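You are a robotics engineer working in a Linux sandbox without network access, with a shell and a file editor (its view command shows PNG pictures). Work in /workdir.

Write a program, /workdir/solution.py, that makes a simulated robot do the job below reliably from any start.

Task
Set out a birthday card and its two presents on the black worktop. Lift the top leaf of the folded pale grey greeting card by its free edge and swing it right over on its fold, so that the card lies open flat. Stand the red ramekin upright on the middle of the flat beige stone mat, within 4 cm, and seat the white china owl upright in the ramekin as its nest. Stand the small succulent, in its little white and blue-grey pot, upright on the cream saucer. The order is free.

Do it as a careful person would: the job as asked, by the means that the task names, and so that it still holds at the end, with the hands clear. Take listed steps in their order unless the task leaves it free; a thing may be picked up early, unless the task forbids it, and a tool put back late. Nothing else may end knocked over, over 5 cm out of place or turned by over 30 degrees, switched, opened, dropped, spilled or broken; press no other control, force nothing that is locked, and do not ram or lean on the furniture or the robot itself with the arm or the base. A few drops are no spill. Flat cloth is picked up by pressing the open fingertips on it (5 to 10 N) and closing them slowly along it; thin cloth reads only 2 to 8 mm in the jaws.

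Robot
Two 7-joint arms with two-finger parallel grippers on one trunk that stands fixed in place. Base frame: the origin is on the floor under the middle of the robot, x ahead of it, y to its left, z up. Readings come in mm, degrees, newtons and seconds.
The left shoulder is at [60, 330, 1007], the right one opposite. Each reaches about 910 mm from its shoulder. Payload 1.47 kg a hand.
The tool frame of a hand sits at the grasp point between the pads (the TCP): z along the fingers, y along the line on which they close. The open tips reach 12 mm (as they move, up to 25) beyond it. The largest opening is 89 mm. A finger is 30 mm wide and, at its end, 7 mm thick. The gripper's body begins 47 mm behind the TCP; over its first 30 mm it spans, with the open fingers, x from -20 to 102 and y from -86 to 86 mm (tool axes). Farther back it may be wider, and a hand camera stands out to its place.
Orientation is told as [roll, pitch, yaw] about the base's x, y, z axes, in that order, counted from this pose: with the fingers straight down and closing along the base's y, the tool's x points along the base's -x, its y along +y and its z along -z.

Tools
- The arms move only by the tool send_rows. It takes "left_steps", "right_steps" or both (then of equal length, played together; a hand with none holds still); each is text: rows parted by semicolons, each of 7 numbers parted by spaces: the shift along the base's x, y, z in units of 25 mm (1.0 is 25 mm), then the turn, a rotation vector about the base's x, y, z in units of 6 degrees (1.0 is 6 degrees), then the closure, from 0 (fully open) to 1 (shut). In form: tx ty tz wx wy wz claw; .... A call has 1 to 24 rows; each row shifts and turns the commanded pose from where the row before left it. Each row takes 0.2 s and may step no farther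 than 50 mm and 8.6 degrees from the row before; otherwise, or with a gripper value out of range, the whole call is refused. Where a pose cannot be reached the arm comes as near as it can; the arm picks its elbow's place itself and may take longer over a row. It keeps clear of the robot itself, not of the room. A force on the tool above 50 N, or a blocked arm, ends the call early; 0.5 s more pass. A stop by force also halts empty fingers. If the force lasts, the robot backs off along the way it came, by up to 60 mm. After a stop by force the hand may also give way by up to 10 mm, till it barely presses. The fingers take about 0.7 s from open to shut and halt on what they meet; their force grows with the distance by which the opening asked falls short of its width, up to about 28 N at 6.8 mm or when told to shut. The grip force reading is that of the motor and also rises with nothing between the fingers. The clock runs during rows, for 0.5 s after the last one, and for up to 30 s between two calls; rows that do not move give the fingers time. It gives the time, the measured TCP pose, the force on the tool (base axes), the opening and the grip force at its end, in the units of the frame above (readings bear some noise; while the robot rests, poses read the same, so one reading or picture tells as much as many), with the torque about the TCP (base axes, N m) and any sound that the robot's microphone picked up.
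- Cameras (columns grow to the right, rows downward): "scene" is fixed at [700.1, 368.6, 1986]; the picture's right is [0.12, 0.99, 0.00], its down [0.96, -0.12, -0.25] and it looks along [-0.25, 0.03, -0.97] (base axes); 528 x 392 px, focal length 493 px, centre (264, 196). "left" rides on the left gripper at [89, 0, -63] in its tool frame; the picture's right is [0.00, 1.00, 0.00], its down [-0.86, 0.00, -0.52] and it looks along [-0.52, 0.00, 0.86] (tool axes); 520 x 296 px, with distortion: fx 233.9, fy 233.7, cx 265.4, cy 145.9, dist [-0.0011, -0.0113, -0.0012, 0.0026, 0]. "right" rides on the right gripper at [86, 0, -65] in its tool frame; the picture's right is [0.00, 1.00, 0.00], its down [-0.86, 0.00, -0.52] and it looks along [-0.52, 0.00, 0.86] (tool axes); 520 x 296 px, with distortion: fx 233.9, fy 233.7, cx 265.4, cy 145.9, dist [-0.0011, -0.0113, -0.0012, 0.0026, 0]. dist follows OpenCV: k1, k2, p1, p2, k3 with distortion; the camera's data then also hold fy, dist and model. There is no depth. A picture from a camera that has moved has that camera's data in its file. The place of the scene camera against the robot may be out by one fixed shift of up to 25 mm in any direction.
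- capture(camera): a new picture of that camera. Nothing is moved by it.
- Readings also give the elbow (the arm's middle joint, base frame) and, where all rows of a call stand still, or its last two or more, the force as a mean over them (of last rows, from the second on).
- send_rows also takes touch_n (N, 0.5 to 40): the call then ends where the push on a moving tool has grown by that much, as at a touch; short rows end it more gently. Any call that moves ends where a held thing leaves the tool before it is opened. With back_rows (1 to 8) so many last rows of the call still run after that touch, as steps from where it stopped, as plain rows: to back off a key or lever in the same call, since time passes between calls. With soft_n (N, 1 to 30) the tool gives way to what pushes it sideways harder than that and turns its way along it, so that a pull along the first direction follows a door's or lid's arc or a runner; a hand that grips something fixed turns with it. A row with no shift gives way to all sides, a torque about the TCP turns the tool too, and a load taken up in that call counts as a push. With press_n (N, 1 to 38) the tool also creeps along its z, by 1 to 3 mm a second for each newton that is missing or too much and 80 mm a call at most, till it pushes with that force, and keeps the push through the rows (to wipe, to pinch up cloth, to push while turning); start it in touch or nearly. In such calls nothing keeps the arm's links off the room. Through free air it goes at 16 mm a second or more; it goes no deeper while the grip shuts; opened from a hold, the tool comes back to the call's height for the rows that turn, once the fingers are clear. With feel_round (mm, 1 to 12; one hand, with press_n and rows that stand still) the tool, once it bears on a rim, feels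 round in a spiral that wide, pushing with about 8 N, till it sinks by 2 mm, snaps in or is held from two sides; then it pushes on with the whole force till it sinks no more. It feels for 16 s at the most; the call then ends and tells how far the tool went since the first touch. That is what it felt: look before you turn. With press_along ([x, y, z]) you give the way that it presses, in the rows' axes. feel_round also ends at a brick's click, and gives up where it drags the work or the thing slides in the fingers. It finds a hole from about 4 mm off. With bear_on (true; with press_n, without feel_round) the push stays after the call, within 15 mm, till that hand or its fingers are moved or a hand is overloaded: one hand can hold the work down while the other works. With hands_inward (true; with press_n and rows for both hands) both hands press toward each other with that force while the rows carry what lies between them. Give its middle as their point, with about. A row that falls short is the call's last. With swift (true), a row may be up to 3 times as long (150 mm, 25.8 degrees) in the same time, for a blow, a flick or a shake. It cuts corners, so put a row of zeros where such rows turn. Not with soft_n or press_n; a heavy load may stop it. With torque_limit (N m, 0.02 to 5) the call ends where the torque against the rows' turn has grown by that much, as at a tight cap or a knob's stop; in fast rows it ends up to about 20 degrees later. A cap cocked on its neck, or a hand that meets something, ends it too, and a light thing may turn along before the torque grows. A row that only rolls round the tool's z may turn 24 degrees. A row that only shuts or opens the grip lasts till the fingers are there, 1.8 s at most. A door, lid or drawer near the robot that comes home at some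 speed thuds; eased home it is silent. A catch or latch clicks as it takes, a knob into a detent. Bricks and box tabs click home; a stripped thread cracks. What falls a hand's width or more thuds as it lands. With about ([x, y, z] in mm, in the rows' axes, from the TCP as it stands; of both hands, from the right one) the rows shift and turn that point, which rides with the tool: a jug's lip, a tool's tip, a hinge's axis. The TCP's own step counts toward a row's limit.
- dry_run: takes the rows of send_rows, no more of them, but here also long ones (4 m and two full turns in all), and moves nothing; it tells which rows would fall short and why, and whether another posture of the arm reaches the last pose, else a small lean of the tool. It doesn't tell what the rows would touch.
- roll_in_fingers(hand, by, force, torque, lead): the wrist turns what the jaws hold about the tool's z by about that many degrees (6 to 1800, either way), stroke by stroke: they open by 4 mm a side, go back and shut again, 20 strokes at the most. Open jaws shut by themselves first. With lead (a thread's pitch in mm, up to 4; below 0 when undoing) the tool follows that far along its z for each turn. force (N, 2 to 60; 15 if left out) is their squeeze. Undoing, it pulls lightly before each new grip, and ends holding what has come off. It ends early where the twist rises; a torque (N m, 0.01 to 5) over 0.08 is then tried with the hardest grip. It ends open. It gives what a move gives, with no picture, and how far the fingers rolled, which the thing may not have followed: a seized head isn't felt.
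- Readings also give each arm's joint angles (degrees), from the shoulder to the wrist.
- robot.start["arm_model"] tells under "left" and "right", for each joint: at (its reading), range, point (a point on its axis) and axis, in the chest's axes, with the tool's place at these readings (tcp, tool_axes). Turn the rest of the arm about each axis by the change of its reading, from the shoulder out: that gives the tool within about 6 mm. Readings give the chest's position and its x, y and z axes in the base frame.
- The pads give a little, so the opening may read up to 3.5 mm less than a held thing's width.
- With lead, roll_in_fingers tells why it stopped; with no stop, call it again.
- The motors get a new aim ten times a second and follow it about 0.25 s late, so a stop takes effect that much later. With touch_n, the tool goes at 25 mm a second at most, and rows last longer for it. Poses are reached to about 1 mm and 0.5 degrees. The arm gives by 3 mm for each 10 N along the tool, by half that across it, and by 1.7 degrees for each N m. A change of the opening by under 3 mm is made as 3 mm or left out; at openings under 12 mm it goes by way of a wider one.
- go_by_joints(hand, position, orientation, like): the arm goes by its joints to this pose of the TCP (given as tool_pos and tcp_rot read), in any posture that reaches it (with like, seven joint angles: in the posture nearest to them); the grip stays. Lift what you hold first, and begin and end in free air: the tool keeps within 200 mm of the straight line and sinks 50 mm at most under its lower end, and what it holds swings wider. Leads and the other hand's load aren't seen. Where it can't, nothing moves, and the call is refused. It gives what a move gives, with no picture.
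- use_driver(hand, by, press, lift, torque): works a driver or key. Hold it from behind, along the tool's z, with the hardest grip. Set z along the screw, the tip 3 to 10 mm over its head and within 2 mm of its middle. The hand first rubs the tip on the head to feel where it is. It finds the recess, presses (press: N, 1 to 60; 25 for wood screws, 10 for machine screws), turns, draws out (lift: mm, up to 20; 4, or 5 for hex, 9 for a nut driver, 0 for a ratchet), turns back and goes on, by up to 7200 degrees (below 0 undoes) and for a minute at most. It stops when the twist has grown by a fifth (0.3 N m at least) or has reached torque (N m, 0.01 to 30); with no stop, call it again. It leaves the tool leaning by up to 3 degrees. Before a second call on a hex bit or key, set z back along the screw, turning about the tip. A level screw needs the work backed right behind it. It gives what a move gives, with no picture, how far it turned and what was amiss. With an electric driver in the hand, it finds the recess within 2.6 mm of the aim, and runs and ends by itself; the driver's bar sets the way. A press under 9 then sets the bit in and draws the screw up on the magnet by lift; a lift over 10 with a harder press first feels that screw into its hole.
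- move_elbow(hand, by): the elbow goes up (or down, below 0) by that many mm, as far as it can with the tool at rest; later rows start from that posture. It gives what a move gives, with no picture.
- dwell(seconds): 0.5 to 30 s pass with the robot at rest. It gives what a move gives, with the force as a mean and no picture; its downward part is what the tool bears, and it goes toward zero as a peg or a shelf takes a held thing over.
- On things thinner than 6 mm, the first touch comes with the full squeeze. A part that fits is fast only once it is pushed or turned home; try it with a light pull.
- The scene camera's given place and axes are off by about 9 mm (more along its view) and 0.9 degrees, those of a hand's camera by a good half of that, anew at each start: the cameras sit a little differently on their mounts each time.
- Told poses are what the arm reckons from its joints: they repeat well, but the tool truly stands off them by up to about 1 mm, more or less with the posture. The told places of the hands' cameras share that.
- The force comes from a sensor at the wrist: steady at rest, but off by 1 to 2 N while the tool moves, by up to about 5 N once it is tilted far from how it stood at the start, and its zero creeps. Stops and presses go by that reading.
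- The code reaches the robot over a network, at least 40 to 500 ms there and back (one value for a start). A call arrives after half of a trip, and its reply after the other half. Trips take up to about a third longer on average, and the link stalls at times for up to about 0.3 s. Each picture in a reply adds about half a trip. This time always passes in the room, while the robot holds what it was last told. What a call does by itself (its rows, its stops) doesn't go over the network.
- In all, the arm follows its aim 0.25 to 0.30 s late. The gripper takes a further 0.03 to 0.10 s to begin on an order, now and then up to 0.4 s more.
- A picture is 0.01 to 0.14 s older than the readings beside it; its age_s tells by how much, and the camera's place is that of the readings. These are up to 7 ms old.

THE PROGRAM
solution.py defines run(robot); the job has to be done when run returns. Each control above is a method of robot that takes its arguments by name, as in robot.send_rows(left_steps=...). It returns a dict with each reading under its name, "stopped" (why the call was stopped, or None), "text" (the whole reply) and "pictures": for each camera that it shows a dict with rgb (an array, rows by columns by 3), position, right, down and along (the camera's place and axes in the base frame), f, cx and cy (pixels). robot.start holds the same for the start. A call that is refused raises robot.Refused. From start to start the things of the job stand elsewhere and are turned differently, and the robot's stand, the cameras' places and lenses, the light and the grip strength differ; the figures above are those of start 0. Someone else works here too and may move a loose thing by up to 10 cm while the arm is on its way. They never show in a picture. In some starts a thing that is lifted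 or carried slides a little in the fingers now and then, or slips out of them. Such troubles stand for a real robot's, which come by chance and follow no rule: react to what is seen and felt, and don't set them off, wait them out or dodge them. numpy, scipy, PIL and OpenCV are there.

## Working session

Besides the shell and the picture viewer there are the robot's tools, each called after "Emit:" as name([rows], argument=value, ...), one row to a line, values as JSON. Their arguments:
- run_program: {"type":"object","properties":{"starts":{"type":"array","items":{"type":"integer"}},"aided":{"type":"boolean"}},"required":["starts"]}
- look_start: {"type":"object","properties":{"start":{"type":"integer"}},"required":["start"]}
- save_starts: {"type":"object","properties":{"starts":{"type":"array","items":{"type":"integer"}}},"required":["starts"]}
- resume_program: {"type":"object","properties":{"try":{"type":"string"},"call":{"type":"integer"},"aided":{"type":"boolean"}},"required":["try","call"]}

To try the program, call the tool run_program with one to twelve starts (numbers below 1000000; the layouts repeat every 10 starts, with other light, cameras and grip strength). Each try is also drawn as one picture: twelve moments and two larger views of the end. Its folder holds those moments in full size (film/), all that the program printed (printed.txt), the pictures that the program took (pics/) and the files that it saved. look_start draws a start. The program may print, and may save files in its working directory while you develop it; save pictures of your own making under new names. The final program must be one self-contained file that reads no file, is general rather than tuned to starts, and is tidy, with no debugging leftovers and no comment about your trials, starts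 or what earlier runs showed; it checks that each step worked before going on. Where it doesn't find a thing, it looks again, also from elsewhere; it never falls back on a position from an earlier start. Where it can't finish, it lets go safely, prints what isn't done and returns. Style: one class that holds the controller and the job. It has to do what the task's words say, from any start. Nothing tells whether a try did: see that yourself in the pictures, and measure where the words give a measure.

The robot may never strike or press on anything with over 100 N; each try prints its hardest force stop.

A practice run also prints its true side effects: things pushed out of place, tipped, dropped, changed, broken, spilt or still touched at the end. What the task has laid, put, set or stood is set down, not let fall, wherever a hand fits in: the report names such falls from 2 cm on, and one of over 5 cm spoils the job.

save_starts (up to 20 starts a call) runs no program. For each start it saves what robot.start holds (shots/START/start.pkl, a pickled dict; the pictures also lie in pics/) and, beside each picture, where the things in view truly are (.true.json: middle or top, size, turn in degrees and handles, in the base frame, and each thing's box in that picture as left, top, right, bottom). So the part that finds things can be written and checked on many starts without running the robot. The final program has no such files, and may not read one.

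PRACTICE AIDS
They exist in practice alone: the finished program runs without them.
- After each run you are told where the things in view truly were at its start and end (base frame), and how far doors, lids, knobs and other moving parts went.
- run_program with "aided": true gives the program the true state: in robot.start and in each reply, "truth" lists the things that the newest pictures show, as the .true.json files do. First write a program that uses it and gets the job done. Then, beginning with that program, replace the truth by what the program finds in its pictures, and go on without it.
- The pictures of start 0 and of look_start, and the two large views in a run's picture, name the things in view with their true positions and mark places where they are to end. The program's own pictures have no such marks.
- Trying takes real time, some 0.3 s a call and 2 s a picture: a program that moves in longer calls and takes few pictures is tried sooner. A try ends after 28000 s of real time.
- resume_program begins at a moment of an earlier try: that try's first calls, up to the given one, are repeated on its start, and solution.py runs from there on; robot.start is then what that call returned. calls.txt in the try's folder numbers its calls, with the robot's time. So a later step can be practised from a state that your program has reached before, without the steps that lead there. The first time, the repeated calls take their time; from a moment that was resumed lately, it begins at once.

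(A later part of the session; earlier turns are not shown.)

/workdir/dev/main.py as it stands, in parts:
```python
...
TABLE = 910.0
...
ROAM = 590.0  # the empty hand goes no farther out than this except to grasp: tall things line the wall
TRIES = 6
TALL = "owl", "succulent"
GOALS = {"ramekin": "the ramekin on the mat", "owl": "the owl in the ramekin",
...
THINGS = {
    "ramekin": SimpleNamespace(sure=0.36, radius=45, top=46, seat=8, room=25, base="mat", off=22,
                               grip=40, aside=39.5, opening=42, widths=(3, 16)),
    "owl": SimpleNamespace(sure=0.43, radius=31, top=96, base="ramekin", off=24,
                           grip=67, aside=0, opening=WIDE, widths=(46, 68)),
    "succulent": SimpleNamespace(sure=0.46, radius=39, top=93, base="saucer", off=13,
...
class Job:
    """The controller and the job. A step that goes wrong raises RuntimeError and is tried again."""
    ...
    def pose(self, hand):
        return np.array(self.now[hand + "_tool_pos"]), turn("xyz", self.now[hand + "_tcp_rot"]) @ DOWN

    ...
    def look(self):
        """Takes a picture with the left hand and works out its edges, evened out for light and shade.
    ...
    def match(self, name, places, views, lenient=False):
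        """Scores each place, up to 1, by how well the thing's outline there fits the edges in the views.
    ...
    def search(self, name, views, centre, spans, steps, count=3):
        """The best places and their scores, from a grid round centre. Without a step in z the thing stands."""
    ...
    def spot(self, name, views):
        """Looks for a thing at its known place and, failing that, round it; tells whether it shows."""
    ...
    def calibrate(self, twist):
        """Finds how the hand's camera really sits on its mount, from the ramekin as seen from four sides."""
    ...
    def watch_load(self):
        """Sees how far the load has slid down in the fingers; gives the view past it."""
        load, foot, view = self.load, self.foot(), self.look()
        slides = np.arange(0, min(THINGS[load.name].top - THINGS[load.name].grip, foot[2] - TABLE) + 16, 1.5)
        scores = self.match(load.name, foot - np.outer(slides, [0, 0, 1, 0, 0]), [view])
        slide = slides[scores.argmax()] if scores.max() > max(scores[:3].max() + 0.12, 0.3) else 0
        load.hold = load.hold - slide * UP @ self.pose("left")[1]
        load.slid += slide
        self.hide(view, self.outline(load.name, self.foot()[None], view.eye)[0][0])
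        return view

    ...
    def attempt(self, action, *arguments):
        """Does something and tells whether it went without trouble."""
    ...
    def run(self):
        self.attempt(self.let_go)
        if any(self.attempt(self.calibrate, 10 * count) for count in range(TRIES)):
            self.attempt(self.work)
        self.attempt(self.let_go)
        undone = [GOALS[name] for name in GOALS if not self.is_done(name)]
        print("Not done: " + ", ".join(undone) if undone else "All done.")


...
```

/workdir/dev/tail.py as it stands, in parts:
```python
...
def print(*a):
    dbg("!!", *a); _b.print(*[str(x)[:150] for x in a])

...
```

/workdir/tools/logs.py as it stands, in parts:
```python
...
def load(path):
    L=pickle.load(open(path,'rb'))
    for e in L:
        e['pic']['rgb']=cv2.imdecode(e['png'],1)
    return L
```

View /workdir/view/s203.png

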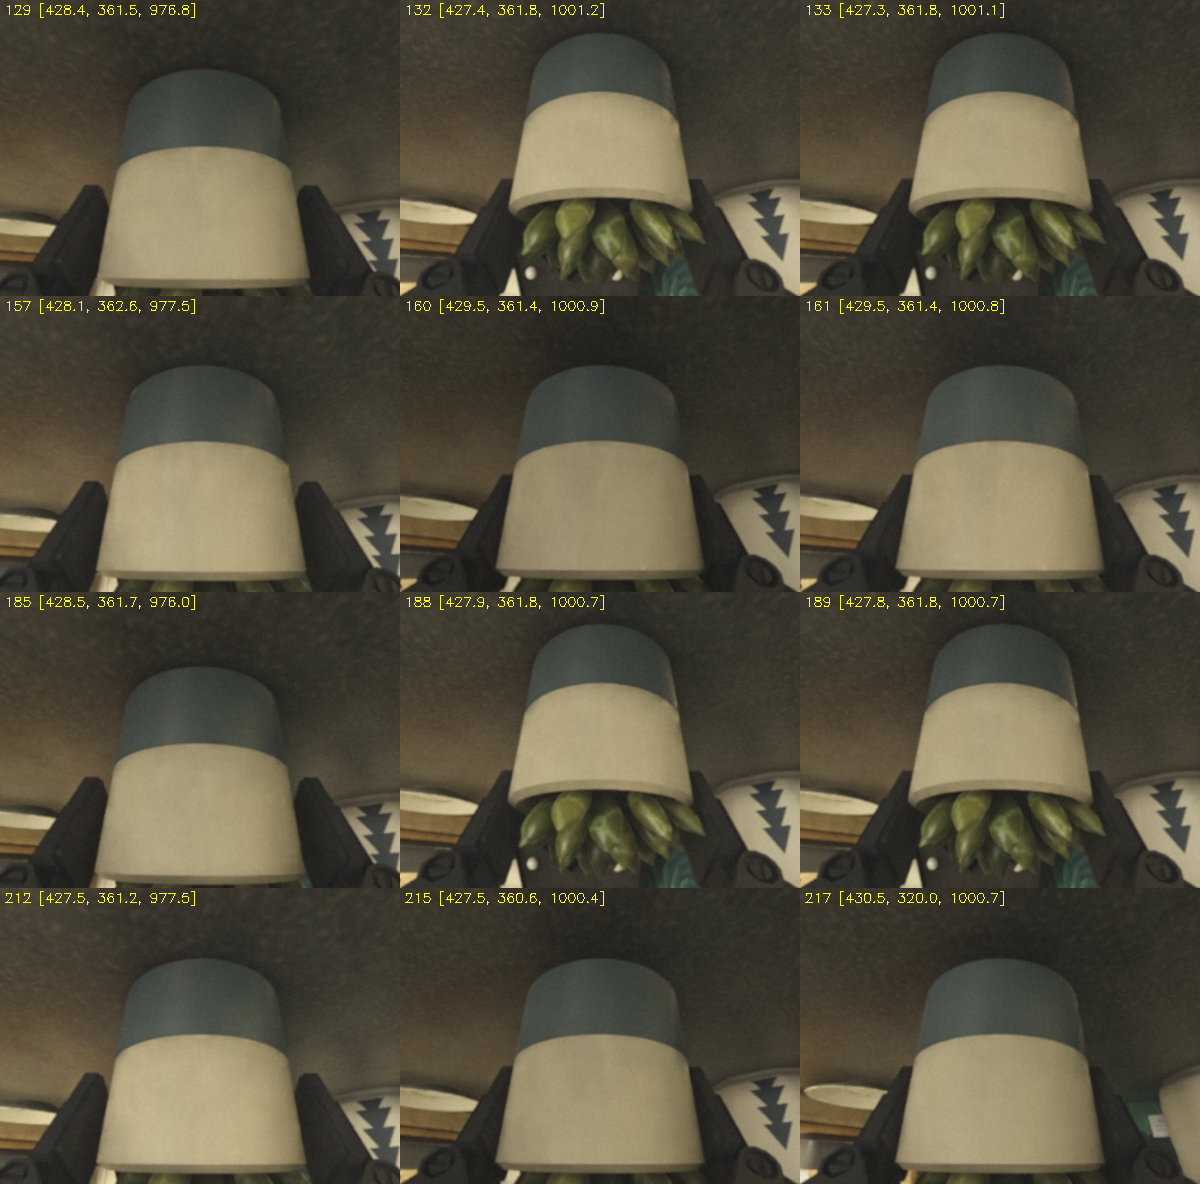

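```bash
cd /workdir; cat > tools/slidechk.py <<'E'
import sys, json, cv2, numpy as np, importlib.util
from types import SimpleNamespace
from scipy.spatial.transform import Rotation
spec=importlib.util.spec_from_file_location('m',sys.argv[1]); m=importlib.util.module_from_spec(spec); spec.loader.exec_module(m)
def job_at(d,n,width):
    j=json.load(open(f'{d}/pics/{n:03d}_left.json')); j['rgb']=cv2.imread(f'{d}/pics/{n:03d}_left.png')[...,::-1].copy()
    j['position']=np.array(j['position'])
    A=np.array([j['right'],j['down'],j['along']]); T=np.array([[0,1,0],[-0.857,0,-0.515],[-0.515,0,0.857]])
    R=Rotation.from_matrix(A.T@T).as_matrix(); p=j['position']-R@m.CAMERA
    now={'left_tool_pos':p,'left_tcp_rot':Rotation.from_matrix(R@m.DOWN).as_euler('xyz',degrees=True),'left_grip_width':width}
    rob=SimpleNamespace(start=now,capture=lambda camera:{'pictures':{'left':j}})
    return m.Job(rob),p,R
d='runs/030_start203'
np.set_printoptions(precision=2,suppress=True,linewidth=200)
for a,b in ((129,132),(157,160),(157,161),(185,188),(212,215)):
    J,p,R=job_at(d,a,89); v=J.look()
    guess=np.array([*(p-56*m.UP),0,0])
    place,s=J.search('succulent',[v],guess,(12,12,0,0,0),(3,3,0,0,0),1)[0]
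    J2,p2,R2=job_at(d,b,77); v2=J2.look()
    print(a,b,'fit',place[:3],round(s,2),'nominal',guess[:3])
    for tag,base in (('fit',place),('nom',guess)):
        foot=base.copy(); foot[:3]+=p2-p
        slides=np.arange(0,39,1.5)
        print('  ',tag,J2.match('succulent',foot-np.outer(slides,[0,0,1,0,0]),[v2]))
E
python3 tools/slidechk.py dev/main.py
```

```text
129 132 fit [516.76 320.07 910.  ] 0.42 nominal [525.57 312.95 911.33]
   fit [0.08 0.07 0.08 0.12 0.1  0.1  0.12 0.14 0.16 0.21 0.25 0.29 0.32 0.34 0.39 0.44 0.37 0.29 0.23 0.22 0.18 0.18 0.18 0.16 0.15 0.15]
   nom [-0.09 -0.05 -0.02  0.01  0.06  0.09  0.09  0.08  0.12  0.12  0.12  0.1   0.12  0.13  0.15  0.14  0.14  0.19  0.31  0.35  0.36  0.42  0.42  0.36  0.3   0.27]
157 160 fit [515.86 318.85 910.  ] 0.42 nominal [524.68 312.85 912.14]
   fit [0.36 0.39 0.3  0.14 0.11 0.1  0.1  0.11 0.12 0.15 0.14 0.16 0.16 0.15 0.16 0.18 0.18 0.18 0.2  0.21 0.25 0.28 0.22 0.16 0.13 0.11]
   nom [0.07 0.07 0.18 0.21 0.26 0.28 0.33 0.24 0.19 0.16 0.13 0.12 0.12 0.14 0.14 0.13 0.13 0.15 0.18 0.18 0.18 0.16 0.16 0.14 0.13 0.14]
157 161 fit [515.86 318.85 910.  ] 0.42 nominal [524.68 312.85 912.14]
   fit [0.37 0.4  0.3  0.14 0.11 0.09 0.09 0.1  0.11 0.14 0.15 0.17 0.17 0.15 0.17 0.19 0.19 0.19 0.2  0.21 0.26 0.27 0.21 0.16 0.12 0.11]
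   nom [0.07 0.08 0.2  0.22 0.26 0.28 0.33 0.24 0.2  0.16 0.15 0.14 0.13 0.14 0.15 0.14 0.15 0.17 0.19 0.19 0.17 0.16 0.16 0.14 0.13 0.13]
185 188 fit [516.44 317.41 910.  ] 0.4 nominal [525.44 312.72 910.34]
   fit [0.05 0.08 0.11 0.12 0.12 0.13 0.11 0.12 0.14 0.16 0.18 0.22 0.27 0.33 0.39 0.45 0.51 0.39 0.29 0.25 0.21 0.18 0.18 0.17 0.18 0.18]
   nom [-0.1  -0.06 -0.04  0.    0.03  0.07  0.09  0.08  0.11  0.13  0.11  0.1   0.1   0.12  0.12  0.12  0.12  0.16  0.28  0.32  0.32  0.38  0.4   0.35  0.29  0.27]
212 215 fit [515.67 318.31 910.  ] 0.43 nominal [524.48 312.31 911.82]
   fit [0.35 0.4  0.3  0.14 0.11 0.09 0.09 0.11 0.13 0.14 0.13 0.14 0.15 0.14 0.17 0.18 0.18 0.17 0.19 0.21 0.25 0.26 0.2  0.15 0.12 0.11]
   nom [0.05 0.08 0.17 0.22 0.24 0.31 0.31 0.21 0.18 0.15 0.13 0.11 0.11 0.14 0.14 0.15 0.14 0.15 0.17 0.15 0.13 0.12 0.14 0.14 0.14 0.15]
```

```bash
cd /workdir; cat > tools/slidechk.py <<'E'
import sys, json, cv2, glob, numpy as np, importlib.util
from types import SimpleNamespace
from scipy.spatial.transform import Rotation
spec=importlib.util.spec_from_file_location('m',sys.argv[1]); m=importlib.util.module_from_spec(spec); spec.loader.exec_module(m)
d='runs/030_start203'
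T=np.array([[0,1,0],[-0.857,0,-0.515],[-0.515,0,0.857]])
class R(m.Job):
    queue=[]; w=89
    def travel(self,*a,**k): pass
    def look(self):
        n=self.queue.pop(0)
        j=json.load(open(f'{d}/pics/{n:03d}_left.json')); j['rgb']=cv2.imread(f'{d}/pics/{n:03d}_left.png')[...,::-1].copy()
        j['position']=np.array(j['position'])
        Rm=Rotation.from_matrix(np.array([j['right'],j['down'],j['along']]).T@T).as_matrix(); p=j['position']-Rm@m.CAMERA
        self.now={'left_tool_pos':p,'left_tcp_rot':Rotation.from_matrix(Rm@m.DOWN).as_euler('xyz',degrees=True),'left_grip_width':self.w}
        self.robot=SimpleNamespace(capture=lambda camera:{'pictures':{'left':j}})
        return super().look()
J=R(SimpleNamespace(start={}))
J.queue=sorted(int(f.split('/')[-1][:3]) for f in glob.glob(d+'/pics/*_left.png'))[1:]
J.calibrate(0); print(J.mount.round(2), J.at, J.queue[0])
np.set_printoptions(precision=2,suppress=True,linewidth=220)
for h,a,b in ((126,129,132),(154,157,160),(182,185,188),(210,212,215)):
    J.w=89; J.queue=[h,a,b]; J.at={'succulent':np.array([522,316,910,0,0.])}
    v=J.look(); J.spot('succulent',[v]); hov=J.at['succulent']; print(h,'hover',hov[:2],J.match('succulent',hov[None],[v]))
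    v=J.look(); J.spot('succulent',[v]); cl=J.at['succulent']; print(a,'close',cl[:2],J.match('succulent',cl[None],[v]),J.match('succulent',hov[None],[v]))
    p,rot=J.pose('left'); J.w=77; v=J.look(); p2,rot2=J.pose('left')
    for tag,e in (('hov',hov),('cl',cl)):
        hold=(e[:3]-p)@rot; hold[1]=0
        foot=np.array([*p2+rot2@hold,0,0]); slides=np.arange(-6,39,1.5)
        print('  ',tag,J.match('succulent',foot-np.outer(slides,[0,0,1,0,0]),[v]))
E
python3 tools/slidechk.py dev/main.py
```

```text
[ 1.88  5.11 -2.78  0.13 -0.07 -0.01] {'ramekin': array([325.64052488, 316.48671512, 910.        ,   0.        ,
         0.        ])} 25
126 hover [523.12 315.25] [0.71]
129 close [524.44 314.12] [0.5] [0.44]
   hov [0.   0.02 0.09 0.1  0.11 0.18 0.16 0.17 0.18 0.18 0.22 0.24 0.25 0.25 0.26 0.31 0.45 0.63 0.67 0.63 0.52 0.4  0.34 0.31 0.32 0.32 0.31 0.3  0.29 0.29]
   cl [-0.03 -0.    0.06  0.09  0.1   0.14  0.16  0.17  0.18  0.18  0.25  0.24  0.25  0.27  0.27  0.3   0.35  0.52  0.6   0.64  0.64  0.52  0.4   0.36  0.34  0.35  0.34  0.33  0.32  0.31]
154 hover [522.94 313.75] [0.7]
157 close [523.88 313.  ] [0.48] [0.45]
   hov [0.12 0.21 0.4  0.45 0.37 0.25 0.15 0.12 0.11 0.1  0.13 0.15 0.18 0.17 0.21 0.24 0.26 0.25 0.22 0.22 0.22 0.22 0.22 0.24 0.31 0.36 0.41 0.41 0.36 0.26]
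   cl [0.12 0.18 0.34 0.39 0.42 0.34 0.2  0.14 0.12 0.1  0.13 0.13 0.16 0.16 0.16 0.21 0.23 0.26 0.24 0.22 0.21 0.2  0.2  0.21 0.25 0.29 0.35 0.41 0.41 0.34]
182 hover [523.88 312.62] [0.71]
185 close [525.38 312.06] [0.49] [0.43]
   hov [-0.06 -0.03 -0.    0.05  0.08  0.11  0.15  0.16  0.18  0.2   0.21  0.26  0.25  0.24  0.25  0.26  0.3   0.36  0.5   0.54  0.61  0.64  0.51  0.41  0.36  0.35  0.35  0.35  0.33  0.31]
   cl [-0.12 -0.07 -0.02 -0.    0.05  0.08  0.1   0.13  0.15  0.16  0.19  0.21  0.24  0.22  0.22  0.23  0.26  0.28  0.42  0.45  0.47  0.56  0.54  0.47  0.39  0.34  0.33  0.32  0.32  0.31]
210 hover [522.19 313.19] [0.72]
212 close [523.88 312.44] [0.49] [0.41]
   hov [0.11 0.21 0.41 0.45 0.34 0.22 0.14 0.12 0.1  0.09 0.15 0.16 0.18 0.18 0.2  0.23 0.22 0.21 0.19 0.23 0.24 0.24 0.23 0.25 0.32 0.37 0.42 0.4  0.33 0.22]
   cl [0.12 0.18 0.31 0.36 0.42 0.32 0.21 0.14 0.12 0.1  0.13 0.14 0.16 0.17 0.17 0.21 0.21 0.21 0.2  0.18 0.21 0.19 0.2  0.21 0.23 0.27 0.33 0.4  0.41 0.34]
```

```bash
cd /workdir; for d in runs/02[0-6]_* runs/01[5-9]_* runs/030_*; do f=$d/printed.txt; [ -f $f ] && grep -h "slid in the\|slipped out" $f | sed 's/.*the \([a-z]*\) \(slid\|slipped\).*/\1/' | sort | uniq -c | awk '{print $1}'; done | sort | uniq -c; ls -d runs/02[0-6]_* runs/01[5-9]_* runs/030_* | wc -l
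python3 - <<'E'
p='dev/main.py'; s=open(p).read()
old='''        slides = np.arange(0, min(THINGS[load.name].top - THINGS[load.name].grip, foot[2] - TABLE) + 16, 1.5)
        scores = self.match(load.name, foot - np.outer(slides, [0, 0, 1, 0, 0]), [view])
        slide = slides[scores.argmax()] if scores.max() > max(scores[:3].max() + 0.12, 0.3) else 0
'''
new='''        slides = np.arange(-6, min(THINGS[load.name].top - THINGS[load.name].grip, foot[2] - TABLE) + 16, 1.5)
        scores = self.match(load.name, foot - np.outer(slides, [0, 0, 1, 0, 0]), [view])
        slide = slides[scores.argmax()] if scores.max() > max(scores[slides <= 3].max() + 0.12, 0.3) else 0
'''
assert old in s; s=s.replace(old,new)
s=s.replace("TRIES = 6\n","TRIES = 10\n")
old='any(self.attempt(self.calibrate, 10 * count) for count in range(TRIES))'
assert old in s; s=s.replace(old,'any(self.attempt(self.calibrate, twist) for twist in range(0, 60, 10))')
open(p,'w').write(s)
E
diff dev/main_v6.py dev/main.py; cp dev/main.py solution.py; awk 'length>120' solution.py | wc -l
```

```text
      4 1
      1 2
      1 3
58
31c31
< TRIES = 6
---
> TRIES = 10
731c731
<         slides = np.arange(0, min(THINGS[load.name].top - THINGS[load.name].grip, foot[2] - TABLE) + 16, 1.5)
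---
>         slides = np.arange(-6, min(THINGS[load.name].top - THINGS[load.name].grip, foot[2] - TABLE) + 16, 1.5)
733c733
<         slide = slides[scores.argmax()] if scores.max() > max(scores[:3].max() + 0.12, 0.3) else 0
---
>         slide = slides[scores.argmax()] if scores.max() > max(scores[slides <= 3].max() + 0.12, 0.3) else 0
970c970
<         if any(self.attempt(self.calibrate, 10 * count) for count in range(TRIES)):
---
>         if any(self.attempt(self.calibrate, twist) for twist in range(0, 60, 10)):
0
```

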